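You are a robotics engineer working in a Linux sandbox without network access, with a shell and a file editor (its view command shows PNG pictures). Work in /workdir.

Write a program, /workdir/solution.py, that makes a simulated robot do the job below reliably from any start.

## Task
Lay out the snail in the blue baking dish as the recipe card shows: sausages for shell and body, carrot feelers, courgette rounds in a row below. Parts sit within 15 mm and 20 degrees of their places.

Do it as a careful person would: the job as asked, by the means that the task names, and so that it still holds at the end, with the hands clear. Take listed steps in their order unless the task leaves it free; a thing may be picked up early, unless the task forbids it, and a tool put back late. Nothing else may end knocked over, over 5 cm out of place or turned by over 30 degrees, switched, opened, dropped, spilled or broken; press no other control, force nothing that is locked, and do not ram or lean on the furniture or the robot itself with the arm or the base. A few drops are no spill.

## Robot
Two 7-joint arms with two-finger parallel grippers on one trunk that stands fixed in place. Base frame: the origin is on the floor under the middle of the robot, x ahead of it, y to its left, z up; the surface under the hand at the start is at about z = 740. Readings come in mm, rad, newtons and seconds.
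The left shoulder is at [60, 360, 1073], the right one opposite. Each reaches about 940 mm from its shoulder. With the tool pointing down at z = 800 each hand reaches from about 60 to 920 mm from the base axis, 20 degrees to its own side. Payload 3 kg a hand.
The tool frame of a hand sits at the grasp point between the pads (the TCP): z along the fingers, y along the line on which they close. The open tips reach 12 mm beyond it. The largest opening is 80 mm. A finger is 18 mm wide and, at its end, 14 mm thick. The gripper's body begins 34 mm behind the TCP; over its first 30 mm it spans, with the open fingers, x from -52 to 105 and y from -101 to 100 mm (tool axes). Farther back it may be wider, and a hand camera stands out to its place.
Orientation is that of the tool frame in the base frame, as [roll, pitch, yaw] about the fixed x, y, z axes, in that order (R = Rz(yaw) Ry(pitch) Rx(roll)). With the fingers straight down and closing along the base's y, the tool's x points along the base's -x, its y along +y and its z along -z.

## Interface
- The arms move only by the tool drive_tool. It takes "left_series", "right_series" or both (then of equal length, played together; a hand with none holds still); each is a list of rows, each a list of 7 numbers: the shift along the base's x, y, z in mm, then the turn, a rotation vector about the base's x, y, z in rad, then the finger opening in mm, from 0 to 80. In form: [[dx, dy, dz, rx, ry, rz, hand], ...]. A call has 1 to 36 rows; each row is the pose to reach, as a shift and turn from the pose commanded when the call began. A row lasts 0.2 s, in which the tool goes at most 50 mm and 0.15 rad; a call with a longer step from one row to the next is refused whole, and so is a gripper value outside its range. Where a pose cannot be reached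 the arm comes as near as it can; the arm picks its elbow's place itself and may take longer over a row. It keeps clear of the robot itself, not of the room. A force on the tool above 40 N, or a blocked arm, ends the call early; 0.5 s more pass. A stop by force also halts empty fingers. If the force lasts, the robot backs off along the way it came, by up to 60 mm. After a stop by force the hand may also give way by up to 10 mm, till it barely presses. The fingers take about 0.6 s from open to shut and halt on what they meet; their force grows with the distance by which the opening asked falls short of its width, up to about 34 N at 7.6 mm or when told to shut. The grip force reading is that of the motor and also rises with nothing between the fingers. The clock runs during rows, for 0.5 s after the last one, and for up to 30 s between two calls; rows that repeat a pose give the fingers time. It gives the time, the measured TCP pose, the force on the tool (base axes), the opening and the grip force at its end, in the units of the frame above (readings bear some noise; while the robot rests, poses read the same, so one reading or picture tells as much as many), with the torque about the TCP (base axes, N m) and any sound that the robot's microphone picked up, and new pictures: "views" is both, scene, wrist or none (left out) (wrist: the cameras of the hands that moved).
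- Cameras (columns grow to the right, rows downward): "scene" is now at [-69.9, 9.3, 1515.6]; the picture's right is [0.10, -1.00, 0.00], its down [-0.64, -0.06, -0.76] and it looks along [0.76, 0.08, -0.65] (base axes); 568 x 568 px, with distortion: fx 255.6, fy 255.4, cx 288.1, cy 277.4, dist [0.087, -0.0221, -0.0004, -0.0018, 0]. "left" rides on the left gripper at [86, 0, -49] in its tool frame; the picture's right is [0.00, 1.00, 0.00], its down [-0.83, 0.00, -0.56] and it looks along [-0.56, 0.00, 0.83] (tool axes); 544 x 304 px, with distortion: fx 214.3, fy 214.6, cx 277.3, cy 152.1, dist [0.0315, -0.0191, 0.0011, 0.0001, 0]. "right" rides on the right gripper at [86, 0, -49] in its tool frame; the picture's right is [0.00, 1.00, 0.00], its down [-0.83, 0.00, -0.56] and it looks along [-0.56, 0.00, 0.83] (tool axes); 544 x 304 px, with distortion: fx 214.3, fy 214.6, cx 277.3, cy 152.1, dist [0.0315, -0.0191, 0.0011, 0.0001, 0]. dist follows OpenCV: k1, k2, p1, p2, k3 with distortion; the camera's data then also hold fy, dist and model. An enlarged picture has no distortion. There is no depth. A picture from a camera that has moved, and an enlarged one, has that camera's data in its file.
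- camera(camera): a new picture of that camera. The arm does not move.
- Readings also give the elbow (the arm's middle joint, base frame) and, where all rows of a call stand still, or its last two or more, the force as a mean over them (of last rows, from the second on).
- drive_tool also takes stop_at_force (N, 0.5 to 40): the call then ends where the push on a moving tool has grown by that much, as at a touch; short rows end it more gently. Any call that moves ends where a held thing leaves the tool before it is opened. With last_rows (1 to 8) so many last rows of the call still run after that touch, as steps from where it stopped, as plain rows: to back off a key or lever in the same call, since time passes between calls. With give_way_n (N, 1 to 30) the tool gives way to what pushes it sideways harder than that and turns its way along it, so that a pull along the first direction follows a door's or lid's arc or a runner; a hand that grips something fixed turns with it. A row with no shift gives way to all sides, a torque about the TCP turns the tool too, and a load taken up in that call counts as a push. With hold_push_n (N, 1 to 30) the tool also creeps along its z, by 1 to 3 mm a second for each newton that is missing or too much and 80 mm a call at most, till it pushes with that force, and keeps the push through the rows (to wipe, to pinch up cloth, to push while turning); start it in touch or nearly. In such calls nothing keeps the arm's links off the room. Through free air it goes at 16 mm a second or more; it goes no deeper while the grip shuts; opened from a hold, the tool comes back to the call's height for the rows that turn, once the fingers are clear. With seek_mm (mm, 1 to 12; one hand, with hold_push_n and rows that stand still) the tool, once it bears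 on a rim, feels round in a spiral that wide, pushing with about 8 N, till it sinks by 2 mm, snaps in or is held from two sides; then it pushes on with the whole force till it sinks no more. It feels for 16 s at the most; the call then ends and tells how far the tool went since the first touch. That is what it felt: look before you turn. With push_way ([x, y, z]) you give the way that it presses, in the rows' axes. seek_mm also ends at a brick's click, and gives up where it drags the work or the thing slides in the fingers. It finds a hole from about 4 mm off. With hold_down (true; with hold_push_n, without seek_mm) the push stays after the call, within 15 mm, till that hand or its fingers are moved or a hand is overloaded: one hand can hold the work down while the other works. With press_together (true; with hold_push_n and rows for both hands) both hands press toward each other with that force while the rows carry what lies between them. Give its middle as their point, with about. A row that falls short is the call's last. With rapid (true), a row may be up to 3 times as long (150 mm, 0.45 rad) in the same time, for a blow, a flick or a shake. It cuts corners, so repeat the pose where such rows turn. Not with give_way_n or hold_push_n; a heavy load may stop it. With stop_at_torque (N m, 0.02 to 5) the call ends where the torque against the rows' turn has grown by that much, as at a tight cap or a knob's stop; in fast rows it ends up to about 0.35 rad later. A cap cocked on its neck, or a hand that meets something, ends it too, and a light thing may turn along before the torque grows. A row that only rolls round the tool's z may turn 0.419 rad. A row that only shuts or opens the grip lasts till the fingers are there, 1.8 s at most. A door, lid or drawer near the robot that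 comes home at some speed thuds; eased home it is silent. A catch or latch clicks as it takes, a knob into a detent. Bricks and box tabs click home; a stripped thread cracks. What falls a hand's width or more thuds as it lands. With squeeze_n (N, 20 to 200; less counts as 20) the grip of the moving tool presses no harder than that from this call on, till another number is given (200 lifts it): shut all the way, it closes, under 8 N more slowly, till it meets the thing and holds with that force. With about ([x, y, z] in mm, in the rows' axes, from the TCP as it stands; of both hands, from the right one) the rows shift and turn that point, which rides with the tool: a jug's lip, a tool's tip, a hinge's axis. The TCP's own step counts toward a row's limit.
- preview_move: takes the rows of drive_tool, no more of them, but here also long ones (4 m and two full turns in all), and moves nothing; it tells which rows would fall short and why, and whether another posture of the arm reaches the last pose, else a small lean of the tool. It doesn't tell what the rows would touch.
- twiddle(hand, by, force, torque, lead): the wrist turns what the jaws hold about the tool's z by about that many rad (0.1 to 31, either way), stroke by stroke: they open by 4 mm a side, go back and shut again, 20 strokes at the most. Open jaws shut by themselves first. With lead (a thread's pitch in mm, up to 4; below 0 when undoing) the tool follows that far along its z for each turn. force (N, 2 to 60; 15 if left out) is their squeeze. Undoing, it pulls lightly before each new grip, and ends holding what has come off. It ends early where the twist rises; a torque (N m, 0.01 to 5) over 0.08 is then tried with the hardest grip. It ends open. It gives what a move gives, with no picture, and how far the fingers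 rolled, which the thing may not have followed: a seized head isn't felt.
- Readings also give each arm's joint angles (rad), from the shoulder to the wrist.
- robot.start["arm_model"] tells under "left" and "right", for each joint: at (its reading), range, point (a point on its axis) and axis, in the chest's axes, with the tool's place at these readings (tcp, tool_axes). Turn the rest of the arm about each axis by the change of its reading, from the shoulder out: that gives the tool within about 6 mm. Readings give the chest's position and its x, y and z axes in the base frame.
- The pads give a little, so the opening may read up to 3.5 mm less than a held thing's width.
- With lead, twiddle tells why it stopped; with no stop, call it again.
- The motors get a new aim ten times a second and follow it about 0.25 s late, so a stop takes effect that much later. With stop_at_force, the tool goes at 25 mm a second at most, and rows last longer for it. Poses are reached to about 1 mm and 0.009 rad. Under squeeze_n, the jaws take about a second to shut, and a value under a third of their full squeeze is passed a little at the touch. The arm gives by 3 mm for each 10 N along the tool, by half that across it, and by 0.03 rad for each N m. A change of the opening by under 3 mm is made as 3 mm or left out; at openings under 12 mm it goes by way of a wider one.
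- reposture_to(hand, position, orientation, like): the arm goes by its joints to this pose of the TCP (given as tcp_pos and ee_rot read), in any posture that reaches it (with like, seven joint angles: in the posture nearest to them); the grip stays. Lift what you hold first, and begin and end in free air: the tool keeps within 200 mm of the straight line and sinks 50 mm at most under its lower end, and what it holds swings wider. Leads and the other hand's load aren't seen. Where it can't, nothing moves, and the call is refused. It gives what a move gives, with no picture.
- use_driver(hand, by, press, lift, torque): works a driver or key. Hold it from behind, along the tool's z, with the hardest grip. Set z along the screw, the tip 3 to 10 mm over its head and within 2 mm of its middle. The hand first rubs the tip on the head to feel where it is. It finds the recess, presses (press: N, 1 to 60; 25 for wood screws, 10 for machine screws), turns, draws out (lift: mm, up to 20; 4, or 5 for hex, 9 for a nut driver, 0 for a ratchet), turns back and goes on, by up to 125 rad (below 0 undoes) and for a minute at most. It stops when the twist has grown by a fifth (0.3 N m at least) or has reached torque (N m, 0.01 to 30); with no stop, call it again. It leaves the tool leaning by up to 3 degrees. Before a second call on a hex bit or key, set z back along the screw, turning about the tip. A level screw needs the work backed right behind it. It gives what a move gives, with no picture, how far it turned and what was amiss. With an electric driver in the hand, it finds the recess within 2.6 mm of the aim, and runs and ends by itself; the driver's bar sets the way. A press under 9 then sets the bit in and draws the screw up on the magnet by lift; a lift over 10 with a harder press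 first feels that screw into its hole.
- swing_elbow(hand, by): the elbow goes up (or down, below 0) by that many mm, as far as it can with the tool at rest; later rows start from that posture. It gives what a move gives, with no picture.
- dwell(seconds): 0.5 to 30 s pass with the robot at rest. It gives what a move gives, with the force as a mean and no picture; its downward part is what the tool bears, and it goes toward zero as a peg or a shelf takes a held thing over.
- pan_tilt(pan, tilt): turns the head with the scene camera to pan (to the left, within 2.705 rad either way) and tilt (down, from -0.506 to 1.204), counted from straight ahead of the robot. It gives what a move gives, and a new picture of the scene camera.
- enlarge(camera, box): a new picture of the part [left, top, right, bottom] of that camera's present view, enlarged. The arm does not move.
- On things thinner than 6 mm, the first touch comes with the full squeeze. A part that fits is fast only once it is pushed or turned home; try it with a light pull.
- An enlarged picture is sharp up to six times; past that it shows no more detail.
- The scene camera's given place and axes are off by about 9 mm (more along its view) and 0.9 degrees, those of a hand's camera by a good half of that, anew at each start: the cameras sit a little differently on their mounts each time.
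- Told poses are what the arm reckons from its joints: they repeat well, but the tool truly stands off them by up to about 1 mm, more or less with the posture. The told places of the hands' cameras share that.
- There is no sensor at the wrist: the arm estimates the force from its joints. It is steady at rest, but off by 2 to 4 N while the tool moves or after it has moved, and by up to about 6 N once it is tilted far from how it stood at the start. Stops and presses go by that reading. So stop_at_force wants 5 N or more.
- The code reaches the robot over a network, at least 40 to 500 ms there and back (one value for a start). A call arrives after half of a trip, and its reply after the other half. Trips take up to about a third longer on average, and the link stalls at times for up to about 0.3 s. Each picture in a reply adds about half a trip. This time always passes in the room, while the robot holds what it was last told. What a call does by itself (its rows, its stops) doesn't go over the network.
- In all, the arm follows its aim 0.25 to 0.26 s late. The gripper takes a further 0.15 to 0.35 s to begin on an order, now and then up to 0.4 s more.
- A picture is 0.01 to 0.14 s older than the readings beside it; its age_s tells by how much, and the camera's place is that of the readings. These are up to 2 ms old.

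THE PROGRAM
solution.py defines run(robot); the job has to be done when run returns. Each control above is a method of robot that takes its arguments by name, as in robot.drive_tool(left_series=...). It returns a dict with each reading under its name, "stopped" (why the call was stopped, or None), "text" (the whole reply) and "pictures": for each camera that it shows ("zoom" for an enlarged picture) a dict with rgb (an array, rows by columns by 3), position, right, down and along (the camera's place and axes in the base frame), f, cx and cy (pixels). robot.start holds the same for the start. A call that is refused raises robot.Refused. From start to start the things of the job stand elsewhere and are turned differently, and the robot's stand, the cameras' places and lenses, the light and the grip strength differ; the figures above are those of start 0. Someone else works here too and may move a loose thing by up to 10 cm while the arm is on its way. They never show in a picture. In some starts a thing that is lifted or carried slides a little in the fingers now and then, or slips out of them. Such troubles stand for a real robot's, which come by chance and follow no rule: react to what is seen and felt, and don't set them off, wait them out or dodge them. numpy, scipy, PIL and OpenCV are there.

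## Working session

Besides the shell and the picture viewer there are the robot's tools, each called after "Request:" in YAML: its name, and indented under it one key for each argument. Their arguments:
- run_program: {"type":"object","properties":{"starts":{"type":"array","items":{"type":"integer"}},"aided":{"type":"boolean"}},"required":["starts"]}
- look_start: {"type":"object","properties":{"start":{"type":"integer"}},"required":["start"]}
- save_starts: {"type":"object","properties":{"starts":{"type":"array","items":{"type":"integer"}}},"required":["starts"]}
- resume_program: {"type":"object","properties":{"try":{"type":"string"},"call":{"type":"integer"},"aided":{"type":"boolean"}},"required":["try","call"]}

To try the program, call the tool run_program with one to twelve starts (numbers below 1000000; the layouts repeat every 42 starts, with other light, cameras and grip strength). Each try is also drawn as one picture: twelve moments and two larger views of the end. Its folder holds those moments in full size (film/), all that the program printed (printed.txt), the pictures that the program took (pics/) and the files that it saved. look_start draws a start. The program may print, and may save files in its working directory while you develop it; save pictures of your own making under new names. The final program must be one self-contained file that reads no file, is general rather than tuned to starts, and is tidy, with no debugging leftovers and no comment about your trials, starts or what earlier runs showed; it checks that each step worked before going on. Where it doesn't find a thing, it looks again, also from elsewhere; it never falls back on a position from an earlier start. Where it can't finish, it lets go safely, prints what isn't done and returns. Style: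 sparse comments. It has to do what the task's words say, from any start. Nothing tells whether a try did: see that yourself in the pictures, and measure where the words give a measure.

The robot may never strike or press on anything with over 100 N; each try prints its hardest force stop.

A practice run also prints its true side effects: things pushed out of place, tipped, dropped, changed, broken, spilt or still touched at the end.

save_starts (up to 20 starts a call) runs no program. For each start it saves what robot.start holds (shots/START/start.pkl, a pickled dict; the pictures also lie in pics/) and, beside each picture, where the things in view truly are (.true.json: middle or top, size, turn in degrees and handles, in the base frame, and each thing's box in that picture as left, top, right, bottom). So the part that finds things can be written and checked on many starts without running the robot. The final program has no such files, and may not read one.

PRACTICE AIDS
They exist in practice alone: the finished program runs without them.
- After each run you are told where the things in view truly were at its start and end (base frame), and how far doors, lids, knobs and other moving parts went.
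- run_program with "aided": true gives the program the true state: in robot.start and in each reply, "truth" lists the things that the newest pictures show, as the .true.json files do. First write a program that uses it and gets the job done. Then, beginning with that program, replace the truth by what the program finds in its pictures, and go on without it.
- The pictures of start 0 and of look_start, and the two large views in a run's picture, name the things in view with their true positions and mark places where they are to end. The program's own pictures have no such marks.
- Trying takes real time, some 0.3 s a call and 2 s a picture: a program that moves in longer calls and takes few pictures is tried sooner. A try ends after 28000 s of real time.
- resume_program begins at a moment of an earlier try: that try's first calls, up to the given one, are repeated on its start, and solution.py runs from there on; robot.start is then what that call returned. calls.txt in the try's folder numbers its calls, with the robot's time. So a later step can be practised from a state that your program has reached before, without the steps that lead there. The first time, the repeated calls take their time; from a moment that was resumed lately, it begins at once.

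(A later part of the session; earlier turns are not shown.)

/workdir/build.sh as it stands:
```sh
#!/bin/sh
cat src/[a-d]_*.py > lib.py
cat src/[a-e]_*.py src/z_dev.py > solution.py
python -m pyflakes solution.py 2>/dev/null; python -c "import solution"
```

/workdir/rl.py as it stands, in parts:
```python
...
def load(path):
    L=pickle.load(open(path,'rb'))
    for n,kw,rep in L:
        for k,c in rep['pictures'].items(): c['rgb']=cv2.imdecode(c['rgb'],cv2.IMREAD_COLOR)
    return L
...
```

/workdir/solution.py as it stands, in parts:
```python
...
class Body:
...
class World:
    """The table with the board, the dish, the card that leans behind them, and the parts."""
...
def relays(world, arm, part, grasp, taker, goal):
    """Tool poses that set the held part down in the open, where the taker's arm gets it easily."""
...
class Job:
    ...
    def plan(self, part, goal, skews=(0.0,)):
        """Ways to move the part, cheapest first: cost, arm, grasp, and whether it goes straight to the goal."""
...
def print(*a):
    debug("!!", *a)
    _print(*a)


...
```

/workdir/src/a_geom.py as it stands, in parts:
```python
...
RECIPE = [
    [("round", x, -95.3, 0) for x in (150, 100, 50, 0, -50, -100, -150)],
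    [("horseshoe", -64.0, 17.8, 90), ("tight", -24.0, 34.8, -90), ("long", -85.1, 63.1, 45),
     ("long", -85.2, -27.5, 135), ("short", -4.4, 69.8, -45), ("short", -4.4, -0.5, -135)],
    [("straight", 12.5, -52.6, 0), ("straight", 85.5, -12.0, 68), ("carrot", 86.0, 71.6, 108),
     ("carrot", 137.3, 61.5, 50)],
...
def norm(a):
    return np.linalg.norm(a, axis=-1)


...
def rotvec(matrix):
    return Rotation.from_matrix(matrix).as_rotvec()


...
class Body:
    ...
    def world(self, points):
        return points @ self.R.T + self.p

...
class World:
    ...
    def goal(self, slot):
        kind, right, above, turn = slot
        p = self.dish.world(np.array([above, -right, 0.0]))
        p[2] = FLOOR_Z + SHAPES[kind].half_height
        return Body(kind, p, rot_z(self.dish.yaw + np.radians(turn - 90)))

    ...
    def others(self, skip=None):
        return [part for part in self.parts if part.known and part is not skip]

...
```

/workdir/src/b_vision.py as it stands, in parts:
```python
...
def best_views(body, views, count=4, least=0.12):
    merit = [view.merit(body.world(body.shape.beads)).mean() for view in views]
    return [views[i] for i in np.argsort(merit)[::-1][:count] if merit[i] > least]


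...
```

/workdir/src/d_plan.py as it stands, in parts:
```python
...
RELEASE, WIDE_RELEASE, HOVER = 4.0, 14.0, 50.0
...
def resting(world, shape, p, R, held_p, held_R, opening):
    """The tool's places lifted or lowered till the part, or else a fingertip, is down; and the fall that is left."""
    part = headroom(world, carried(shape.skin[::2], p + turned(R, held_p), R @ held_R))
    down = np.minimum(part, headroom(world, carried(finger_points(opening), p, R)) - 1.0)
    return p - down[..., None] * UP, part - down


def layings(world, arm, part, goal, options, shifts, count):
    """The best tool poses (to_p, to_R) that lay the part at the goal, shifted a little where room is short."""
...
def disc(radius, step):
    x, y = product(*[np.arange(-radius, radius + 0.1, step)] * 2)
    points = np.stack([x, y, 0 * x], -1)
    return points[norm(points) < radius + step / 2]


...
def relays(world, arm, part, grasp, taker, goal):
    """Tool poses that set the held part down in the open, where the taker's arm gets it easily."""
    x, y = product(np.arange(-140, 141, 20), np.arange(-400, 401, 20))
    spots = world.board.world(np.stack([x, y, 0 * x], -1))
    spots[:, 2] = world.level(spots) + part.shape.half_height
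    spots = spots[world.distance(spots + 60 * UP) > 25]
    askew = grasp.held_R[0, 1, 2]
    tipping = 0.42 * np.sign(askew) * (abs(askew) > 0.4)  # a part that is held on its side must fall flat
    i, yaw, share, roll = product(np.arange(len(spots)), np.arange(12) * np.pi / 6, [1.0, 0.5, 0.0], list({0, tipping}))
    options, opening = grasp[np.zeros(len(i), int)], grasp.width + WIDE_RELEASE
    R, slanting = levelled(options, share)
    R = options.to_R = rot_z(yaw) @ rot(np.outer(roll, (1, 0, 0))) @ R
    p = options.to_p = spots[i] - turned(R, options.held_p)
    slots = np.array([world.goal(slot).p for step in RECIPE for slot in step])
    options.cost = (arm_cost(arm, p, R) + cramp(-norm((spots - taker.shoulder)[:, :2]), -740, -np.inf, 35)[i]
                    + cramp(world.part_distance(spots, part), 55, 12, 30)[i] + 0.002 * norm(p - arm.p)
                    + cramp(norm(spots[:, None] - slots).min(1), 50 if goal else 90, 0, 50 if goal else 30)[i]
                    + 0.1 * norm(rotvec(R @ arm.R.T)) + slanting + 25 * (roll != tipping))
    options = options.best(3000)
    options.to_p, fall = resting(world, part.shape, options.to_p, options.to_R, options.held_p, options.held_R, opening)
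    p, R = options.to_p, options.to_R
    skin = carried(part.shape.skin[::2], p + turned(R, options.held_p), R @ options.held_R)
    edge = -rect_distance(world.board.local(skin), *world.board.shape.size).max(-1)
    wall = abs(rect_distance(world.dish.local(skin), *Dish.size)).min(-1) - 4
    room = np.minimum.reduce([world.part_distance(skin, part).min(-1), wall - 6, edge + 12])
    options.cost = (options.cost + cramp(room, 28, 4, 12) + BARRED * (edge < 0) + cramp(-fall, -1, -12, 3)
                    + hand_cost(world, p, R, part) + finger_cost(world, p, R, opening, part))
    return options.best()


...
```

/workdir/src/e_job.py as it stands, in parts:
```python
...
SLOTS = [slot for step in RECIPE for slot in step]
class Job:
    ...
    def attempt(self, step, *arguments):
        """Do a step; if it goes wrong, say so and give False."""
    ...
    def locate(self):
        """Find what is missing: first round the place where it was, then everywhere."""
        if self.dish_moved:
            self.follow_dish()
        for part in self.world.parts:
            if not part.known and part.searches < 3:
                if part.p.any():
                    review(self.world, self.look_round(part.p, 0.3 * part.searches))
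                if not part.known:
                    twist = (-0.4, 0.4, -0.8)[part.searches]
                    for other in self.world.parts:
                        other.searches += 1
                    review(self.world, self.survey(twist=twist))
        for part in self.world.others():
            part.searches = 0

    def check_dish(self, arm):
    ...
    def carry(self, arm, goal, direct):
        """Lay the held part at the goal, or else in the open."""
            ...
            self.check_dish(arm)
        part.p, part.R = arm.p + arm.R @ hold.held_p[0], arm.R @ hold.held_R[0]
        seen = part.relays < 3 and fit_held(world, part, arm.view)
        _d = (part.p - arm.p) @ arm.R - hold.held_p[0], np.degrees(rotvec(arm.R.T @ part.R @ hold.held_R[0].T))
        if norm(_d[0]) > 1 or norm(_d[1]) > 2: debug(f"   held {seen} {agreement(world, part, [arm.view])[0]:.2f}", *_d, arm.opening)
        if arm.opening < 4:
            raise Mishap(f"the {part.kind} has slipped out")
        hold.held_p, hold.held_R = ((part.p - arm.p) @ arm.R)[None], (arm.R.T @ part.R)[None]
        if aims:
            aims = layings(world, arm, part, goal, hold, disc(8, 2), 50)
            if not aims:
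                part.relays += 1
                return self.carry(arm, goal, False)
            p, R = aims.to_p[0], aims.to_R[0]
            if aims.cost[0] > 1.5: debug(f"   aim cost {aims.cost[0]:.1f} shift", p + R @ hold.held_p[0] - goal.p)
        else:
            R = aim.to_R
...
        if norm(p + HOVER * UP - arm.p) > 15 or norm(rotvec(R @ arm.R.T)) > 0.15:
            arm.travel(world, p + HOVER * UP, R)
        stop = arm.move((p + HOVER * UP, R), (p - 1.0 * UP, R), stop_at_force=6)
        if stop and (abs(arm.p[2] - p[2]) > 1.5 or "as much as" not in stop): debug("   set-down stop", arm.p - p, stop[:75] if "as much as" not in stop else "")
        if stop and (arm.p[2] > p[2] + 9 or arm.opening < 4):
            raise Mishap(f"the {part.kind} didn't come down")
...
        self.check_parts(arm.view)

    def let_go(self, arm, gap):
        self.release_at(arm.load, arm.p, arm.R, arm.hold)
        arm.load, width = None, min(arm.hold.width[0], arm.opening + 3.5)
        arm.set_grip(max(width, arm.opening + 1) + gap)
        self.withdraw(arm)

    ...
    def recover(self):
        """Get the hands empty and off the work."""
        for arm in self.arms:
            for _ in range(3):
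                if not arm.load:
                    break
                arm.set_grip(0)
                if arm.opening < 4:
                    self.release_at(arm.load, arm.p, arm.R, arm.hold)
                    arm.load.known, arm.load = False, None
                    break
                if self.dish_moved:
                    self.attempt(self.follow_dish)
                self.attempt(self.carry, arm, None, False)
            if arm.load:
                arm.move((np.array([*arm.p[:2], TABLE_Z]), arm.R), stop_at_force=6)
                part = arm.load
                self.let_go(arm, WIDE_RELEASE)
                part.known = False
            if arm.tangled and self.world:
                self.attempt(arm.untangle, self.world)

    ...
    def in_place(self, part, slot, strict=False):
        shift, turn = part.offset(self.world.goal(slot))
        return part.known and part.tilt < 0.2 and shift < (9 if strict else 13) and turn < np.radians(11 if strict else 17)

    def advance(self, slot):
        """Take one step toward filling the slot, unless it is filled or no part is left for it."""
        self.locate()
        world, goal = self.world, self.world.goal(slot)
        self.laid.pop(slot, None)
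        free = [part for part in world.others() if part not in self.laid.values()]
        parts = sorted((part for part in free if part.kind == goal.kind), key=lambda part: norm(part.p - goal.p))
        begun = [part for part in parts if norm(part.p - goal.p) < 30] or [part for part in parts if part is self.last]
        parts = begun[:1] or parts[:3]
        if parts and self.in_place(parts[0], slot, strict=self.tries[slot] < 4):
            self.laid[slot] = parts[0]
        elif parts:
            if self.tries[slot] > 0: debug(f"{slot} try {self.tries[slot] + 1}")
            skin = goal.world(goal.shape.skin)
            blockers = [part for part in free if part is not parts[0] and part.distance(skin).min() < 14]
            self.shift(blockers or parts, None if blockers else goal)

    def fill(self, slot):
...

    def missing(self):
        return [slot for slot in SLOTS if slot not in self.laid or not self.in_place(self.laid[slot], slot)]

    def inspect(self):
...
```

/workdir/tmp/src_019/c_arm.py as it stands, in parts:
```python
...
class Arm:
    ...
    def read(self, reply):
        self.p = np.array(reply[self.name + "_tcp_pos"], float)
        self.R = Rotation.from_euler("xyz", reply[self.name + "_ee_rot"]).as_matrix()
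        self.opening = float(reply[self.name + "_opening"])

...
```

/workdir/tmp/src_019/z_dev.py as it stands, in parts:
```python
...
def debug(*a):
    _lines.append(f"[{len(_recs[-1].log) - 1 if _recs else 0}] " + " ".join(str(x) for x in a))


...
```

```bash
cd /workdir && export OMP_NUM_THREADS=1 && cat > ed.py <<'E'
def sub(p,a,b,n=1):
    s=open(p).read(); assert s.count(a)>=1,(p,a); assert n==0 or s.count(a)==n,(p,a,s.count(a)); open(p,'w').write(s.replace(a,b))
A,B,C,D,E=['src/'+n for n in('a_geom.py','b_vision.py','c_arm.py','d_plan.py','e_job.py')]
E
python - <<'EOF'
from ed import *
sub(E,"""        if aims:
            aims = layings(world, arm, part, goal, hold, disc(8, 2), 50)
            if not aims:
                part.relays += 1
                return self.carry(arm, goal, False)
            p, R = aims.to_p[0], aims.to_R[0]
            if aims.cost[0] > 1.5: debug(f"   aim cost {aims.cost[0]:.1f} shift", p + R @ hold.held_p[0] - goal.p)
        else:
            R = aim.to_R
            p = resting(world, part.shape, aim.to_p, R, hold.held_p[0], hold.held_R[0], aim.width + WIDE_RELEASE)[0]
""","""        gap = RELEASE if aims else WIDE_RELEASE
        if aims:
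            aims = layings(world, arm, part, goal, hold, disc(8, 2), 50)
            if aims:
                aim = aims[0]
                if aim.cost > 1.5: debug(f"   aim cost {aim.cost:.1f} shift", aim.to_p + aim.to_R @ aim.held_p - goal.p)
            elif norm(rotvec(hold.held_R[0] @ aim.held_R.T)) > 0.26 or norm(hold.held_p[0] - aim.held_p) > 5:
                part.relays += 1
                return self.carry(arm, goal, False)
        R = aim.to_R
        p = resting(world, part.shape, aim.to_p, R, hold.held_p[0], hold.held_R[0], aim.width + gap)[0]
""")
sub(E,"self.let_go(arm, RELEASE if aims else WIDE_RELEASE)","self.let_go(arm, gap)")
sub(E,"shift < (9 if strict else 13) and turn < np.radians(11 if strict else 17)","shift < (9 if strict else 12.5) and turn < np.radians(11 if strict else 16)")
sub(E,"""        self.laid.pop(slot, None)
        free""","""        strict = not self.laid.pop(slot, None) and self.tries[slot] < 4
        free""")
sub(E,"self.in_place(parts[0], slot, strict=self.tries[slot] < 4)","self.in_place(parts[0], slot, strict)")
sub(E,"""    def missing(self):
        return [slot for slot in SLOTS if slot not in self.laid or not self.in_place(self.laid[slot], slot)]
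""","""    def missing(self, slots=SLOTS):
        return [slot for slot in slots if slot not in self.laid or not self.in_place(self.laid[slot], slot)]
""")
sub(E,"""        for part in self.world.others():
            chosen = best_views(part, views, least=0.4)
""","""        for part in self.laid.values():
            chosen = best_views(part, views, least=0.4)
""")
sub(E,"""        for _ in range(3):
            for step in RECIPE:
                for slot in step + step:
                    self.fill(slot)
            if self.attempt(self.inspect) and not self.missing():
                return
            self.recover()
            for part in self.world.parts:
                part.searches = min(part.searches, 2)
""","""        slots = []
        for step in RECIPE:
            slots += step
            for _ in range(3):
                for slot in slots + step:
                    self.fill(slot)
                if self.attempt(self.inspect) and not self.missing(slots):
                    break
                debug("inspection:", self.missing(slots))
                self.recover()
                for part in self.world.parts:
                    part.searches = min(part.searches, 2)
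""")
EOF
./build.sh; sed -n 40,60p t_perc.py; (python t_perc.py 0 1 2 3 4 5 6 7 8 9 > tmp/p1.txt 2>&1 &  python t_perc.py 10 11 12 13 14 15 16 17 18 19 > tmp/p2.txt 2>&1; wait); cat tmp/p1.txt tmp/p2.txt | cut -c1-150
```

```text
        t0=time.time(); w,cams,hv=perceive(find(s))
        E,msg=compare(w,util.truth(s%42))
        print(s,w.dish.p[:2],f'{np.degrees(w.dish.yaw):.2f}',w.board.p[:2]-w.dish.p[:2],'n',sum(p.known for p in w.parts),'mean',E.mean(0),'sd',E.std(0),'minq',round(min(agreement(w,p,p.views)[0] for p in w.others()),2),f'{time.time()-t0:.0f}s')
        for m in msg: print('    ',m)
        for p in w.parts: p.views=[]
        pickle.dump(w,open(f'tmp/w{s}.pkl','wb'))
0 [670.3  69.9] 0.13 [ 0.4 -1. ] n 17 mean [ 0.5  0.5 -0.   0.   0.2] sd [0.6 0.5 0.3 0.4 1.1] minq 0.86 18s
1 [718.6 120.1] 0.09 [ 0.2 -0.9] n 17 mean [-1.   0.8 -0.1 -0.2 -0.1] sd [0.5 0.8 0.3 0.6 0.3] minq 0.85 17s
     straight [790.0, -272.0, 761.0] d[-1.6  1.6 -0. ] dyaw-0 tilt 0/0 q0.99
2 [670.1  68.6] -0.01 [ 0.4 -1.8] n 17 mean [-0.1 -0.9  0.  -0.1 -0.2] sd [0.5 0.3 0.3 0.4 1. ] minq 0.77 17s
3 [670.8 121.1] 0.02 [ 0.2 -1.5] n 17 mean [ 0.7  0.9  0.  -0.1  0.8] sd [0.5 0.5 0.4 0.2 1.8] minq 0.75 16s
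     short [805.0, 549.0, 761.0] d[-0.2  0.9  0.6] dyaw0 tilt 7/0 q0.98
4 [721.2 169.1] -0.02 [ 0.4 -1.1] n 17 mean [ 1.2 -0.   0.1  0.1  0. ] sd [0.4 0.7 0.2 0.2 0. ] minq 0.85 17s
     short [775.0, 597.0, 761.0] d[ 1.9 -1.1 -0. ] dyaw0 tilt 0/0 q0.99
5 [669.9 120.2] 0.11 [ 0.6 -0.8] n 17 mean [-0.   0.1 -0.1 -0.1  0.3] sd [0.5 0.5 0.5 0.3 0.8] minq 0.89 16s
6 [670.3 -30.5] -0.02 [ 0.  -1.1] n 17 mean [ 0.1 -0.1  0.  -0.1 -0.1] sd [0.5 0.6 0.2 0.4 0.7] minq 0.82 17s
7 [719.6 168.2] 0.04 [ 0.5 -1.6] n 17 mean [-0.3 -1.1  0.1 -0.  -0.1] sd [0.7 0.7 0.3 0.8 0.7] minq 0.77 18s
     tight [530.0, 510.0, 752.0] d[-0.2 -2.3  0. ] dyaw3 tilt 45/45 q0.83
     short [730.0, 561.0, 761.0] d[-0.4 -2.2 -0. ] dyaw-1 tilt 0/0 q0.99
     long [908.0, 494.0, 749.0] d[-2.4 -2.  -0. ] dyaw-0 tilt 0/0 q0.95
8 [670.  169.2] -0.11 [ 0.7 -0.7] n 17 mean [ 0.1 -0.1  0.1 -0.1  0.1] sd [0.6 0.4 0.2 0.3 0.3] minq 0.84 17s
9 [670.   20.6] 0.08 [ 0.4 -0.7] n 17 mean [ 0.1  0.7 -0.   0.   0. ] sd [0.6 0.2 0.3 0.3 0.5] minq 0.73 17s
10 [719.5  19.1] 0.02 [ 0.3 -1.3] n 17 mean [-0.8 -0.4 -0.1 -0.1  0. ] sd [0.6 0.6 0.4 0.4 0.6] minq 0.71 16s
     horseshoe [702.0, 296.0, 761.0] d[-1.7 -1.5  0. ] dyaw1 tilt 0/0 q0.98
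     short [888.0, 448.0, 761.0] d[-1.5 -1.8  0. ] dyaw-0 tilt 0/0 q0.98
11 [720.6  70.1] -0.12 [ 0.6 -1.8] n 17 mean [ 0.7  0.3 -0.2 -0.1 -0.2] sd [0.4 0.3 0.6 0.3 1.4] minq 0.73 16s
     round [900.0, -227.0, 755.0] d[ 1.   0.4 -1.9] dyaw0 tilt 31/29 q0.96
12 [670.9 -30.2] 0.06 [ 0.4 -1.9] n 17 mean [ 1.  -0.3  0.   0.   0. ] sd [0.5 0.3 0.2 0.3 0.1] minq 0.8 17s
     round [851.0, -282.0, 754.0] d[ 2.1 -0.7 -0.5] dyaw0 tilt 27/27 q0.98
13 [670.2 168.6] -0.09 [ 0.5 -1.5] n 17 mean [ 0.2 -0.8  0.  -0.1 -0.2] sd [0.5 0.8 0.2 0.4 0.4] minq 0.74 18s
14 [669.7  69. ] 0.27 [ 0.8 -1.8] n 17 mean [ 0.4 -0.8 -0.1 -0.1  0.4] sd [0.7 0.6 0.4 0.7 1.5] minq 0.77 16s
     round [834.0, -296.0, 759.0] d[ 2.3 -0.3  0. ] dyaw0 tilt 0/0 q0.95
15 [670.4  69.1] 0.16 [ 0.7 -1.5] n 17 mean [ 0.2 -0.4 -0.1 -0.   0.1] sd [0.7 0.5 0.4 0.4 0.3] minq 0.83 15s
16 [668.7  70.3] 0.17 [ 0.4 -2. ] n 17 mean [-1.3 -0.  -0.3 -0.1  2. ] sd [0.5 0.5 0.5 0.4 7. ] minq 0.86 16s
     long [485.0, 406.0, 758.0] d[-1.9 -1.2  0. ] dyaw0 tilt 12/14 q0.93
     straight [481.0, -272.0, 757.0] d[-2.3  0.4 -0.6] dyaw-1 tilt 12/12 q0.94
     carrot [762.0, -356.0, 758.0] d[-1.2 -0.3 -0.8] dyaw-0 tilt 29/0 q0.86
17 [720.5  19.9] -0.03 [ 0.5 -0.7] n 17 mean [ 0.2 -0.1 -0.1  0.  -0.1] sd [0.6 0.4 0.3 0.4 1.2] minq 0.88 16s
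18 [719.4 120.4] 0.14 [ 0.4 -1.4] n 17 mean [-0.6  0.6 -0.2 -0.2  0.1] sd [0.7 0.6 0.6 0.4 0.6] minq 0.81 16s
     horseshoe [834.0, 376.0, 761.0] d[-1.8  1.5 -0. ] dyaw0 tilt 0/0 q0.98
     round [897.0, -281.0, 756.0] d[ 0.5 -0.7 -2.1] dyaw0 tilt 34/35 q0.96
19 [669.1  69.8] -0.04 [ 0.5 -1.1] n 17 mean [-0.6  0.5 -0.   0.  -0.1] sd [0.4 0.7 0.3 0.1 0.7] minq 0.8 17s
```

```bash
cd /workdir && export OMP_NUM_THREADS=1 && cat > t_tip.py <<'E'
import pickle,sys,time,numpy as np
import solution as S
from solution import *
import builtins; print=builtins.print
class Rb: pass
for s in range(20):
    w=pickle.load(open(f'tmp/w{s}.pkl','rb'))
    w2=World(0,0,0); w2.dish=Body('dish',w.dish.p,w.dish.R); w2.board=Body('board',w.board.p,w.board.R)
    w2.parts=[Body(p.kind,p.p,p.R) for p in w.parts]
    for p in w2.parts: p.known=True
    r=Rb(); r.start=pickle.load(open(f'shots/{s}/start.pkl','rb'))
    job=Job(r); job.world=w=w2
    for p in w.parts:
        if p.shape.rocks and p.tilt>0.3:
            goal=w.goal([q for q in SLOTS if q[0]==p.kind][0]); t0=time.time()
            cost,arm,g,direct=job.plan(p,goal)[0]
            arm.hold=g[None]; arm.hold.cost=np.zeros(1); arm.load=p
            txt=f'{s} {p.kind} tilt {np.degrees(p.tilt):.0f} ny {p.R[2,1]:.2f} cost {cost:.1f} direct {direct} askew {g.held_R[1,2]:.2f} width {g.width:.0f}'
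            if not direct:
                o=relays(w,arm,p,arm.hold,arm,goal)[0]
                Rp=o.to_R@o.held_R
                fall=resting(w,p.shape,o.to_p,o.to_R,o.held_p,o.held_R,o.width+14)[1]
                txt+=f' | relay {o.cost:.1f} toolroll {np.degrees(np.arcsin(o.to_R[2,1])):.0f} part tilt {np.degrees(np.arccos(abs(Rp[2,2]))):.0f} fall {fall:.1f}'
            print(txt,f'{time.time()-t0:.1f}s')
E
python t_tip.py
```

```text
0 tight tilt 56 ny -0.82 cost 4.2 direct False askew -0.24 width 51 | relay 1.5 toolroll 0 part tilt 14 fall 0.0 0.3s
0 short tilt 43 ny -0.67 cost 2.5 direct False askew -0.68 width 19 | relay 11.9 toolroll -24 part tilt 20 fall 10.5 0.8s
1 tight tilt 45 ny -0.71 cost 2.1 direct True askew -0.00 width 52 0.1s
1 long tilt 26 ny 0.41 cost 2.3 direct True askew -0.11 width 19 0.4s
1 short tilt 22 ny -0.13 cost 0.4 direct True askew 0.00 width 20 0.5s
3 long tilt 50 ny 0.77 cost 2.7 direct False askew 0.70 width 19 | relay 4.4 toolroll 24 part tilt 20 fall 6.0 0.6s
5 long tilt 43 ny -0.67 cost 3.7 direct False askew -0.52 width 19 | relay 3.2 toolroll -24 part tilt 12 fall 3.8 0.6s
5 short tilt 46 ny -0.69 cost 2.6 direct False askew -0.71 width 19 | relay 14.2 toolroll -24 part tilt 21 fall 11.6 0.7s
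6 tight tilt 42 ny -0.56 cost 4.0 direct False askew 0.35 width 50 | relay 1.2 toolroll 0 part tilt 21 fall 0.0 0.3s
7 tight tilt 45 ny -0.71 cost 4.0 direct False askew 0.10 width 52 | relay 1.4 toolroll 0 part tilt 6 fall 0.0 0.3s
8 long tilt 45 ny -0.71 cost 3.4 direct False askew 0.57 width 19 | relay 6.4 toolroll 24 part tilt 12 fall 7.2 0.6s
8 long tilt 20 ny 0.32 cost 3.8 direct False askew 0.43 width 19 | relay 2.4 toolroll 24 part tilt 5 fall 3.1 0.6s
11 long tilt 34 ny 0.54 cost 2.8 direct False askew -0.56 width 19 | relay 2.0 toolroll -24 part tilt 17 fall 0.0 0.8s
14 tight tilt 45 ny -0.71 cost 2.3 direct True askew 0.00 width 52 0.1s
15 tight tilt 25 ny 0.26 cost 1.2 direct True askew 0.07 width 23 0.1s
15 long tilt 45 ny -0.71 cost 5.6 direct False askew 0.64 width 19 | relay 2.5 toolroll 24 part tilt 22 fall 0.0 0.6s
17 tight tilt 37 ny 0.47 cost 2.8 direct False askew 0.42 width 23 | relay 6.5 toolroll 24 part tilt 14 fall 7.0 0.3s
17 short tilt 44 ny -0.68 cost 3.8 direct False askew 0.45 width 19 | relay 1.9 toolroll 24 part tilt 14 fall 0.0 0.6s
18 short tilt 40 ny 0.60 cost 3.3 direct False askew 0.64 width 19 | relay 1.9 toolroll 24 part tilt 19 fall 0.0 0.6s
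```

```bash
cd /workdir && export OMP_NUM_THREADS=1 && python - <<'EOF'
from ed import *
sub(D,"""    tipping = 0.42 * np.sign(askew) * (abs(askew) > 0.4)  # a part that is held on its side must fall flat
""","""    tipping = (0.42 if part.kind == "round" else 0.32) * np.sign(askew) * (abs(askew) > 0.4)  # so that it falls flat
""")
EOF
./build.sh; python t_tip.py | grep -E "toolroll -?1" | cut -d'|' -f2 | tr '\n' ';'
```

```text
 relay 7.2 toolroll -18 part tilt 25 fall 8.1 0.8s; relay 1.7 toolroll 18 part tilt 26 fall 2.4 0.6s; relay 2.6 toolroll -18 part tilt 17 fall 3.2 0.6s; relay 8.6 toolroll -18 part tilt 27 fall 9.0 0.6s; relay 4.2 toolroll 18 part tilt 18 fall 5.5 0.7s; relay 1.2 toolroll 18 part tilt 8 fall 0.0 0.7s; relay 1.4 toolroll -18 part tilt 17 fall 0.0 0.7s; relay 2.0 toolroll 18 part tilt 27 fall 0.0 0.6s; relay 3.1 toolroll 18 part tilt 16 fall 3.7 0.3s; relay 1.7 toolroll 18 part tilt 16 fall 0.0 0.6s; relay 1.7 toolroll 18 part tilt 24 fall 0.0 0.7s;
```

Request:
run_program:
  starts: [5,7,11,15,16,17,18,19]

```text
start 5: the program ran to its end; ended at 640 s after 206 calls; force stops 0; side effects: none; picture: runs/020_start5/film.png
truly, at the start (base frame, mm): tight curled sausage middle [508.0, 505.0, 761.0], turned 94.0 degrees; horseshoe sausage middle [740.0, 375.0, 761.0], turned 0.0 degrees; short curved sausage middle [472.0, 319.0, 753.0], turned -164.0 degrees; short curved sausage middle [673.0, 445.0, 761.0], turned 3.0 degrees; long curved sausage middle [835.0, 398.0, 761.0], turned 106.0 degrees; long curved sausage middle [587.0, 562.0, 754.0], turned 5.0 degrees; straight sausage middle [541.0, -165.0, 761.0], turned -88.0 degrees; straight sausage middle [740.0, -272.0, 761.0], turned 0.0 degrees;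 carrot stick middle [794.0, -333.0, 746.0], turned -158.0 degrees; carrot stick middle [856.0, -277.0, 754.0], turned 151.0 degrees; courgette round middle [672.0, -322.0, 754.0], turned -75.0 degrees; courgette round middle [824.0, -193.0, 759.0], turned -111.0 degrees; courgette round middle [670.0, -125.0, 759.0], turned 10.0 degrees; courgette round middle [700.0, -227.0, 759.0], turned -105.0 degrees; courgette round middle [588.0, -104.0, 759.0], turned -178.0 degrees; courgette round middle [454.0, -144.0, 747.0], turned 9.0 degrees
truly, at the end (base frame, mm): tight curled sausage middle [705.0, 144.0, 767.0], turned -179.0 degrees; horseshoe sausage middle [688.0, 185.0, 767.0], turned 0.0 degrees; short curved sausage middle [665.0, 121.0, 767.0], turned 135.0 degrees; short curved sausage middle [744.0, 120.0, 767.0], turned -136.0 degrees; long curved sausage middle [737.0, 208.0, 767.0], turned -45.0 degrees; long curved sausage middle [639.0, 211.0, 767.0], turned 45.0 degrees; straight sausage middle [620.0, 108.0, 767.0], turned -90.0 degrees; straight sausage middle [658.0, 33.0, 767.0], turned -22.0 degrees; carrot stick middle [731.0, -17.0, 764.0], turned -40.0 degrees; carrot stick middle [742.0, 34.0, 764.0], turned -162.0 degrees; courgette round middle [575.0, 269.0, 765.0], turned -20.0 degrees; courgette round middle [575.0, 220.0, 765.0], turned -66.0 degrees; courgette round middle [577.0, 70.0, 765.0], turned 126.0 degrees; courgette round middle [573.0, 172.0, 765.0], turned -21.0 degrees; courgette round middle [575.0, -29.0, 765.0], turned -35.0 degrees; courgette round middle [577.0, 120.0, 765.0], turned -157.0 degrees
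The snail is laid out.

start 7: the program ran to its end; ended at 1032 s after 280 calls; force stops 0; side effects: none; picture: runs/020_start7/film.png
truly, at the start (base frame, mm): tight curled sausage middle [530.0, 510.0, 752.0], turned 69.0 degrees; horseshoe sausage middle [775.0, 444.0, 761.0], turned -160.0 degrees; short curved sausage middle [651.0, 516.0, 761.0], turned 136.0 degrees; short curved sausage middle [730.0, 561.0, 761.0], turned -102.0 degrees; long curved sausage middle [908.0, 494.0, 749.0], turned -88.0 degrees; long curved sausage middle [515.0, 404.0, 749.0], turned -111.0 degrees; straight sausage middle [577.0, -204.0, 761.0], turned -109.0 degrees; straight sausage middle [863.0, -251.0, 761.0], turned 1.0 degrees; carrot stick middle [850.0, -72.0, 758.0], turned -90.0 degrees; carrot stick middle [897.0, -92.0, 756.0], turned 164.0 degrees; courgette round middle [785.0, -75.0, 759.0], turned -90.0 degrees; courgette round middle [791.0, -173.0, 759.0], turned 62.0 degrees; courgette round middle [705.0, -141.0, 759.0], turned 81.0 degrees; courgette round middle [781.0, -268.0, 755.0], turned -105.0 degrees; courgette round middle [543.0, 108.0, 756.0], turned -88.0 degrees; courgette round middle [514.0, -24.0, 747.0], turned 2.0 degrees
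truly, at the end (base frame, mm): tight curled sausage middle [756.0, 191.0, 767.0], turned -171.0 degrees; horseshoe sausage middle [738.0, 232.0, 767.0], turned 0.0 degrees; short curved sausage middle [793.0, 170.0, 767.0], turned -137.0 degrees; short curved sausage middle [713.0, 169.0, 767.0], turned 135.0 degrees; long curved sausage middle [691.0, 258.0, 767.0], turned 44.0 degrees; long curved sausage middle [787.0, 257.0, 767.0], turned -45.0 degrees; straight sausage middle [668.0, 156.0, 767.0], turned -90.0 degrees; straight sausage middle [710.0, 80.0, 767.0], turned -22.0 degrees; carrot stick middle [793.0, 83.0, 764.0], turned -162.0 degrees; carrot stick middle [782.0, 32.0, 764.0], turned -40.0 degrees; courgette round middle [625.0, 170.0, 765.0], turned 137.0 degrees; courgette round middle [624.0, 269.0, 765.0], turned 60.0 degrees; courgette round middle [624.0, 218.0, 765.0], turned -5.0 degrees; courgette round middle [624.0, 318.0, 765.0], turned -117.0 degrees; courgette round middle [625.0, 68.0, 765.0], turned -127.0 degrees; courgette round middle [627.0, 118.0, 765.0], turned 145.0 degrees
Trouble: something has moved.
Trouble: the left hand didn't get there: it fell short.
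Trouble: the left hand didn't get there: it fell short.
Trouble: the left hand didn't get there: it fell short.
Trouble: the left hand didn't get there: it fell short.
Trouble: the fingers met something above the long.
Trouble: the fingers met something above the long.
Trouble: the fingers met something above the long.
The snail is laid out.

start 11: the program ran to its end; ended at 584 s after 191 calls; force stops 0; side effects: none; picture: runs/020_start11/film.png
truly, at the start (base frame, mm): tight curled sausage middle [536.0, 410.0, 749.0], turned -81.0 degrees; horseshoe sausage middle [736.0, 362.0, 761.0], turned -28.0 degrees; short curved sausage middle [676.0, 449.0, 761.0], turned 25.0 degrees; short curved sausage middle [865.0, 496.0, 761.0], turned 47.0 degrees; long curved sausage middle [886.0, 419.0, 760.0], turned -2.0 degrees; long curved sausage middle [505.0, 269.0, 749.0], turned 138.0 degrees; straight sausage middle [577.0, -364.0, 760.0], turned -62.0 degrees; straight sausage middle [717.0, -370.0, 759.0], turned 130.0 degrees; carrot stick middle [872.0, -341.0, 758.0], turned -56.0 degrees; carrot stick middle [796.0, -185.0, 758.0], turned 8.0 degrees; courgette round middle [900.0, -227.0, 755.0], turned -13.0 degrees; courgette round middle [785.0, -247.0, 759.0], turned -40.0 degrees; courgette round middle [710.0, -277.0, 759.0], turned -96.0 degrees; courgette round middle [799.0, -313.0, 759.0], turned -13.0 degrees; courgette round middle [520.0, -71.0, 747.0], turned 27.0 degrees; courgette round middle [655.0, -247.0, 759.0], turned 160.0 degrees
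truly, at the end (base frame, mm): tight curled sausage middle [755.0, 94.0, 767.0], turned -180.0 degrees; horseshoe sausage middle [738.0, 135.0, 767.0], turned 2.0 degrees; short curved sausage middle [795.0, 70.0, 767.0], turned -135.0 degrees; short curved sausage middle [718.0, 70.0, 767.0], turned 135.0 degrees; long curved sausage middle [787.0, 160.0, 767.0], turned -45.0 degrees; long curved sausage middle [690.0, 161.0, 767.0], turned 44.0 degrees; straight sausage middle [708.0, -16.0, 767.0], turned 158.0 degrees; straight sausage middle [666.0, 58.0, 767.0], turned -90.0 degrees; carrot stick middle [782.0, -67.0, 764.0], turned -40.0 degrees; carrot stick middle [792.0, -17.0, 764.0], turned 18.0 degrees; courgette round middle [625.0, 221.0, 765.0], turned -80.0 degrees; courgette round middle [626.0, 70.0, 765.0], turned 34.0 degrees; courgette round middle [627.0, 119.0, 765.0], turned -95.0 degrees; courgette round middle [624.0, 173.0, 765.0], turned 97.0 degrees; courgette round middle [625.0, -80.0, 765.0], turned -102.0 degrees; courgette round middle [624.0, 22.0, 765.0], turned -71.0 degrees
The snail is laid out.

start 15: the program ran to its end; ended at 559 s after 188 calls; force stops 0; side effects: none; picture: runs/020_start15/film.png
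truly, at the start (base frame, mm): tight curled sausage middle [486.0, 171.0, 756.0], turned -134.0 degrees; horseshoe sausage middle [694.0, 333.0, 761.0], turned 24.0 degrees; short curved sausage middle [458.0, 268.0, 749.0], turned 44.0 degrees; short curved sausage middle [785.0, 340.0, 761.0], turned -71.0 degrees; long curved sausage middle [861.0, 464.0, 754.0], turned -78.0 degrees; long curved sausage middle [562.0, 481.0, 761.0], turned 143.0 degrees; straight sausage middle [495.0, -279.0, 760.0], turned 174.0 degrees; straight sausage middle [670.0, -258.0, 761.0], turned -26.0 degrees; carrot stick middle [820.0, -345.0, 758.0], turned -114.0 degrees; carrot stick middle [823.0, -248.0, 758.0], turned 109.0 degrees; courgette round middle [735.0, -162.0, 759.0], turned 107.0 degrees; courgette round middle [679.0, -367.0, 756.0], turned 175.0 degrees; courgette round middle [795.0, -180.0, 759.0], turned -33.0 degrees; courgette round middle [770.0, -258.0, 759.0], turned 158.0 degrees; courgette round middle [605.0, -175.0, 759.0], turned 110.0 degrees; courgette round middle [453.0, -114.0, 747.0], turned -7.0 degrees
truly, at the end (base frame, mm): tight curled sausage middle [703.0, 91.0, 767.0], turned -179.0 degrees; horseshoe sausage middle [688.0, 133.0, 767.0], turned 0.0 degrees; short curved sausage middle [664.0, 71.0, 767.0], turned 134.0 degrees; short curved sausage middle [745.0, 71.0, 767.0], turned -134.0 degrees; long curved sausage middle [639.0, 160.0, 767.0], turned 46.0 degrees; long curved sausage middle [736.0, 158.0, 767.0], turned -45.0 degrees; straight sausage middle [658.0, -18.0, 767.0], turned -22.0 degrees; straight sausage middle [619.0, 55.0, 767.0], turned -90.0 degrees; carrot stick middle [732.0, -68.0, 764.0], turned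 140.0 degrees; carrot stick middle [742.0, -17.0, 764.0], turned -162.0 degrees; courgette round middle [577.0, 69.0, 765.0], turned -140.0 degrees; courgette round middle [576.0, 218.0, 765.0], turned 18.0 degrees; courgette round middle [577.0, 119.0, 765.0], turned 31.0 degrees; courgette round middle [572.0, 171.0, 765.0], turned -1.0 degrees; courgette round middle [575.0, -81.0, 765.0], turned -126.0 degrees; courgette round middle [578.0, -31.0, 765.0], turned 93.0 degrees
The snail is laid out.

start 16: the program ran to its end; ended at 619 s after 207 calls; force stops 0; side effects: none; picture: runs/020_start16/film.png
truly, at the start (base frame, mm): tight curled sausage middle [501.0, 508.0, 749.0], turned 23.0 degrees; horseshoe sausage middle [751.0, 368.0, 761.0], turned -60.0 degrees; short curved sausage middle [456.0, 212.0, 749.0], turned 112.0 degrees; short curved sausage middle [635.0, 404.0, 761.0], turned -98.0 degrees; long curved sausage middle [828.0, 485.0, 761.0], turned 89.0 degrees; long curved sausage middle [485.0, 406.0, 758.0], turned -47.0 degrees; straight sausage middle [481.0, -272.0, 757.0], turned -3.0 degrees; straight sausage middle [686.0, -350.0, 761.0], turned -159.0 degrees; carrot stick middle [854.0, -171.0, 754.0], turned -153.0 degrees; carrot stick middle [762.0, -356.0, 758.0], turned -95.0 degrees; courgette round middle [848.0, -301.0, 755.0], turned 100.0 degrees; courgette round middle [753.0, -227.0, 759.0], turned -179.0 degrees; courgette round middle [658.0, -168.0, 759.0], turned 120.0 degrees; courgette round middle [670.0, -247.0, 759.0], turned 60.0 degrees; courgette round middle [488.0, -133.0, 754.0], turned 135.0 degrees; courgette round middle [574.0, -204.0, 759.0], turned 170.0 degrees
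truly, at the end (base frame, mm): tight curled sausage middle [703.0, 93.0, 767.0], turned 180.0 degrees; horseshoe sausage middle [686.0, 134.0, 767.0], turned 0.0 degrees; short curved sausage middle [662.0, 72.0, 767.0], turned 134.0 degrees; short curved sausage middle [743.0, 72.0, 767.0], turned -134.0 degrees; long curved sausage middle [736.0, 157.0, 767.0], turned -44.0 degrees; long curved sausage middle [636.0, 160.0, 767.0], turned 46.0 degrees; straight sausage middle [616.0, 58.0, 767.0], turned 90.0 degrees; straight sausage middle [658.0, -16.0, 767.0], turned 158.0 degrees; carrot stick middle [732.0, -70.0, 764.0], turned 140.0 degrees; carrot stick middle [741.0, -17.0, 764.0], turned -162.0 degrees; courgette round middle [574.0, 220.0, 765.0], turned -162.0 degrees; courgette round middle [572.0, 172.0, 765.0], turned 15.0 degrees; courgette round middle [575.0, 20.0, 765.0], turned -173.0 degrees; courgette round middle [576.0, 119.0, 765.0], turned 56.0 degrees; courgette round middle [577.0, -29.0, 765.0], turned 176.0 degrees; courgette round middle [575.0, 70.0, 765.0], turned 177.0 degrees
The snail is laid out.

start 17: the program ran to its end; ended at 603 s after 201 calls; force stops 0; side effects: none; picture: runs/020_start17/film.png
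truly, at the start (base frame, mm): tight curled sausage middle [542.0, 272.0, 758.0], turned -157.0 degrees; horseshoe sausage middle [795.0, 274.0, 761.0], turned 133.0 degrees; short curved sausage middle [513.0, 174.0, 749.0], turned -39.0 degrees; short curved sausage middle [746.0, 466.0, 752.0], turned 5.0 degrees; long curved sausage middle [883.0, 347.0, 761.0], turned 76.0 degrees; long curved sausage middle [636.0, 363.0, 761.0], turned -88.0 degrees; straight sausage middle [583.0, -341.0, 761.0], turned 26.0 degrees; straight sausage middle [715.0, -389.0, 761.0], turned -160.0 degrees; carrot stick middle [831.0, -430.0, 746.0], turned 11.0 degrees; carrot stick middle [903.0, -312.0, 753.0], turned 62.0 degrees; courgette round middle [781.0, -239.0, 759.0], turned 75.0 degrees; courgette round middle [794.0, -317.0, 759.0], turned -103.0 degrees; courgette round middle [720.0, -225.0, 759.0], turned 10.0 degrees; courgette round middle [861.0, -227.0, 759.0], turned -143.0 degrees; courgette round middle [526.0, -250.0, 747.0], turned 31.0 degrees; courgette round middle [590.0, -234.0, 759.0], turned -148.0 degrees
truly, at the end (base frame, mm): tight curled sausage middle [755.0, 43.0, 767.0], turned 178.0 degrees; horseshoe sausage middle [738.0, 84.0, 767.0], turned 0.0 degrees; short curved sausage middle [795.0, 18.0, 767.0], turned -133.0 degrees; short curved sausage middle [716.0, 21.0, 767.0], turned 135.0 degrees; long curved sausage middle [691.0, 109.0, 767.0], turned 45.0 degrees; long curved sausage middle [788.0, 109.0, 767.0], turned -45.0 degrees; straight sausage middle [670.0, 6.0, 767.0], turned 90.0 degrees; straight sausage middle [709.0, -67.0, 767.0], turned 158.0 degrees; carrot stick middle [796.0, -64.0, 764.0], turned -162.0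 degrees; carrot stick middle [782.0, -117.0, 764.0], turned -40.0 degrees; courgette round middle [625.0, 73.0, 765.0], turned 124.0 degrees; courgette round middle [625.0, 170.0, 765.0], turned -105.0 degrees; courgette round middle [624.0, -28.0, 765.0], turned -102.0 degrees; courgette round middle [625.0, 119.0, 765.0], turned -64.0 degrees; courgette round middle [628.0, 20.0, 765.0], turned -98.0 degrees; courgette round middle [628.0, -80.0, 765.0], turned 90.0 degrees
The snail is laid out.

start 18: the program ran to its end; ended at 707 s after 211 calls; force stops 0; side effects: none; picture: runs/020_start18/film.png
truly, at the start (base frame, mm): tight curled sausage middle [526.0, 407.0, 749.0], turned -133.0 degrees; horseshoe sausage middle [834.0, 376.0, 761.0], turned 152.0 degrees; short curved sausage middle [534.0, 318.0, 749.0], turned -101.0 degrees; short curved sausage middle [897.0, 486.0, 758.0], turned 18.0 degrees; long curved sausage middle [735.0, 429.0, 761.0], turned -112.0 degrees; long curved sausage middle [588.0, 481.0, 761.0], turned 13.0 degrees; straight sausage middle [535.0, -237.0, 758.0], turned -167.0 degrees; straight sausage middle [794.0, -301.0, 761.0], turned 47.0 degrees; carrot stick middle [887.0, -128.0, 758.0], turned -179.0 degrees; carrot stick middle [798.0, -133.0, 758.0], turned 114.0 degrees; courgette round middle [704.0, -324.0, 754.0], turned -149.0 degrees; courgette round middle [855.0, -177.0, 759.0], turned 2.0 degrees; courgette round middle [706.0, -185.0, 759.0], turned -85.0 degrees; courgette round middle [897.0, -281.0, 756.0], turned 8.0 degrees; courgette round middle [655.0, -125.0, 759.0], turned 110.0 degrees; courgette round middle [538.0, -153.0, 754.0], turned 100.0 degrees
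truly, at the end (base frame, mm): tight curled sausage middle [751.0, 143.0, 767.0], turned -171.0 degrees; horseshoe sausage middle [736.0, 184.0, 767.0], turned -2.0 degrees; short curved sausage middle [714.0, 118.0, 767.0], turned 135.0 degrees; short curved sausage middle [792.0, 124.0, 767.0], turned -136.0 degrees; long curved sausage middle [788.0, 207.0, 767.0], turned -45.0 degrees; long curved sausage middle [688.0, 212.0, 767.0], turned 45.0 degrees; straight sausage middle [667.0, 108.0, 767.0], turned -89.0 degrees; straight sausage middle [708.0, 35.0, 767.0], turned -22.0 degrees; carrot stick middle [781.0, -19.0, 764.0], turned 140.0 degrees; carrot stick middle [790.0, 35.0, 764.0], turned 18.0 degrees; courgette round middle [626.0, 224.0, 765.0], turned -13.0 degrees; courgette round middle [625.0, 170.0, 765.0], turned 108.0 degrees; courgette round middle [627.0, 121.0, 765.0], turned -88.0 degrees; courgette round middle [624.0, 269.0, 765.0], turned 66.0 degrees; courgette round middle [625.0, -29.0, 765.0], turned -135.0 degrees; courgette round middle [624.0, 70.0, 765.0], turned 143.0 degrees
Trouble: the left hand didn't get there: stopped in row 2 (left hand): the held thing left the tool; the commanded pose is now the measured one.
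The snail is laid out.

start 19: the program ran to its end; ended at 589 s after 182 calls; force stops 0; side effects: none; picture: runs/020_start19/film.png
truly, at the start (base frame, mm): tight curled sausage middle [524.0, 338.0, 761.0], turned 153.0 degrees; horseshoe sausage middle [814.0, 448.0, 761.0], turned -175.0 degrees; short curved sausage middle [590.0, 389.0, 761.0], turned 0.0 degrees; short curved sausage middle [718.0, 499.0, 761.0], turned 97.0 degrees; long curved sausage middle [734.0, 389.0, 761.0], turned 3.0 degrees; long curved sausage middle [537.0, 450.0, 761.0], turned -25.0 degrees; straight sausage middle [513.0, -288.0, 761.0], turned -101.0 degrees; straight sausage middle [851.0, -349.0, 758.0], turned -141.0 degrees; carrot stick middle [725.0, -172.0, 758.0], turned -35.0 degrees; carrot stick middle [785.0, -252.0, 758.0], turned 54.0 degrees; courgette round middle [852.0, -189.0, 754.0], turned -63.0 degrees; courgette round middle [654.0, -375.0, 753.0], turned -72.0 degrees; courgette round middle [723.0, -342.0, 759.0], turned -20.0 degrees; courgette round middle [782.0, -160.0, 759.0], turned -93.0 degrees; courgette round middle [446.0, -143.0, 747.0], turned 158.0 degrees; courgette round middle [608.0, -291.0, 759.0], turned -86.0 degrees
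truly, at the end (base frame, mm): tight curled sausage middle [704.0, 94.0, 767.0], turned 180.0 degrees; horseshoe sausage middle [687.0, 134.0, 767.0], turned 0.0 degrees; short curved sausage middle [743.0, 72.0, 767.0], turned -135.0 degrees; short curved sausage middle [663.0, 70.0, 767.0], turned 134.0 degrees; long curved sausage middle [737.0, 158.0, 767.0], turned -46.0 degrees; long curved sausage middle [638.0, 160.0, 767.0], turned 45.0 degrees; straight sausage middle [617.0, 56.0, 767.0], turned -90.0 degrees; straight sausage middle [657.0, -18.0, 767.0], turned -22.0 degrees; carrot stick middle [742.0, -18.0, 764.0], turned -162.0 degrees; carrot stick middle [732.0, -69.0, 764.0], turned -40.0 degrees; courgette round middle [575.0, 219.0, 765.0], turned -109.0 degrees; courgette round middle [578.0, 169.0, 765.0], turned -111.0 degrees; courgette round middle [578.0, 120.0, 765.0], turned 54.0 degrees; courgette round middle [577.0, 19.0, 765.0], turned 68.0 degrees; courgette round middle [577.0, -31.0, 765.0], turned 157.0 degrees; courgette round middle [573.0, 72.0, 765.0], turned 55.0 degrees
Trouble: the fingers didn't shut on the short.
The snail is laid out.
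```

```bash
cd /workdir && grep -v "track\|aim cost" runs/020_start7/debug.txt | cut -c1-170 | sed -n 8,70p
```

```text
[66] ('round', -100, -95.3, 0) try 2
[66]   left takes round [640.6 -93.7 759. ] tilt 0 cost 0.8 direct True lean 0
[68]    dish in doubt
[78]   right takes round [ 780.5 -268.6  754.8] tilt 32 cost 3.5 direct False lean 15
[83]    relay costs [1.9 1.9 2.  2.  2.  2.1]
[87] ('round', -150, -95.3, 0) try 2
[87]   left takes round [ 600.3 -113.3  759. ] tilt 0 cost 1.1 direct True lean 14
[102]   left takes horseshoe [775. 442. 761.] tilt 0 cost 0.5 direct True lean 0
[111]   left takes tight [529.8 507.5 752. ] tilt 45 cost 4.1 direct False lean 15
[112] !! Trouble: something has moved.
[112] ('tight', -24.0, 34.8, -90) try 2
[112]   left takes tight [529.2 508.4 752. ] tilt 45 cost 4.0 direct False lean 15
[115]    relay costs [1.9 2.2 2.  1.9 2.8 2.1]
[116] !! Trouble: the left hand didn't get there: it fell short.
[118] !! Trouble: the left hand didn't get there: it fell short.
[120] !! Trouble: the left hand didn't get there: it fell short.
[122] !! Trouble: the left hand didn't get there: it fell short.
[131] ('tight', -24.0, 34.8, -90) try 3
[131]   left takes tight [579.1 485.  764. ] tilt 45 cost 3.2 direct True lean 28
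[134]    opening 47.5 for 51.7
[141]   left takes long [514.7 402.3 749. ] tilt 0 cost 2.2 direct True lean 6
[148]   left takes long [905.7 492.  749. ] tilt 0 cost 15.5 direct False lean 22
[150]    stop at [894.  489.9 772.4] for [895.8 490.3 763.2]
[151] !! Trouble: the fingers met something above the long.
[155] ('long', -85.2, -27.5, 135) try 2
[155]   left takes long [909.2 493.  749. ] tilt 0 cost 14.8 direct False lean 29
[157]    stop at [896.5 490.5 768.1] for [897.  490.5 763.9]
[158] !! Trouble: the fingers met something above the long.
[162] ('long', -85.2, -27.5, 135) try 3
[162]   left takes long [915.3 501.5 749. ] tilt 0 cost 12.7 direct False lean 28
[164]    stop at [899.9 500.7 769.3] for [904.7 500.7 757.3]
[165] !! Trouble: the fingers met something above the long.
[169] ('long', -85.2, -27.5, 135) try 4
[169]   left takes long [920.5 500.9 749. ] tilt 0 cost 12.3 direct False lean 28
[172]    relay costs [2.4 2.5 2.5 2.5 2.5 2.5]
[173]    held True 0.23 [ 2.9 -0.2  3.7] [ 0.   0.5 -0.4] 16.6
[176] ('long', -85.2, -27.5, 135) try 5
[176]   left takes long [807.2 467.4 761. ] tilt 0 cost 1.5 direct True lean 0
[184]   left takes short [652.4 514.3 761. ] tilt 0 cost 1.8 direct True lean 0
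[191]   left takes short [729.9 558.9 761. ] tilt 0 cost 2.5 direct False lean 0
[194]    relay costs [2.7 2.7 2.7 2.8 2.8 2.8]
[198] ('short', -4.4, -0.5, -135) try 2
[198]   left takes short [740.  526.6 761. ] tilt 0 cost 2.6 direct True lean 0
[213]   left takes straight [ 575.8 -204.2  761. ] tilt 0 cost 0.4 direct True lean 0
[221]   right takes straight [ 862.1 -250.9  761. ] tilt 0 cost 1.1 direct True lean 14
[229]   right takes carrot [849.  -72.6 758.5] tilt 0 cost 8.3 direct False lean 14
[232]    relay costs [1.  1.1 1.  1.1 1.1 1.3]
[236] ('carrot', 86.0, 71.6, 108) try 2
[236]   left takes carrot [638.9 -91.  758.5] tilt 0 cost 0.5 direct True lean 7
[238]    dish in doubt
[248]   right takes carrot [897.7 -91.9 754.7] tilt 23 cost 10.4 direct False lean 24
[254]    relay costs [3.1 3.2 2.7 2.7 3.2 2.9]
[258] ('carrot', 137.3, 61.5, 50) try 2
[258]   left takes carrot [639.9 -93.5 758.5] tilt 0 cost 0.6 direct True lean 7
[260]    dish in doubt
[280] END ro:1/0 ro:0/0 ro:3/0 ro:1/0 ro:1/0 ro:1/0 ro:2/0 ho:1/0 ti:2/9 lo:3/0 lo:3/1 sh:4/2 sh:7/0 st:0/0 st:3/0 ca:2/0 ca:1/0 DISH 719.7101647958009 167.86056510378532
[280] !! The snail is laid out.
[280] real 1839 s, cpu 484 s
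```

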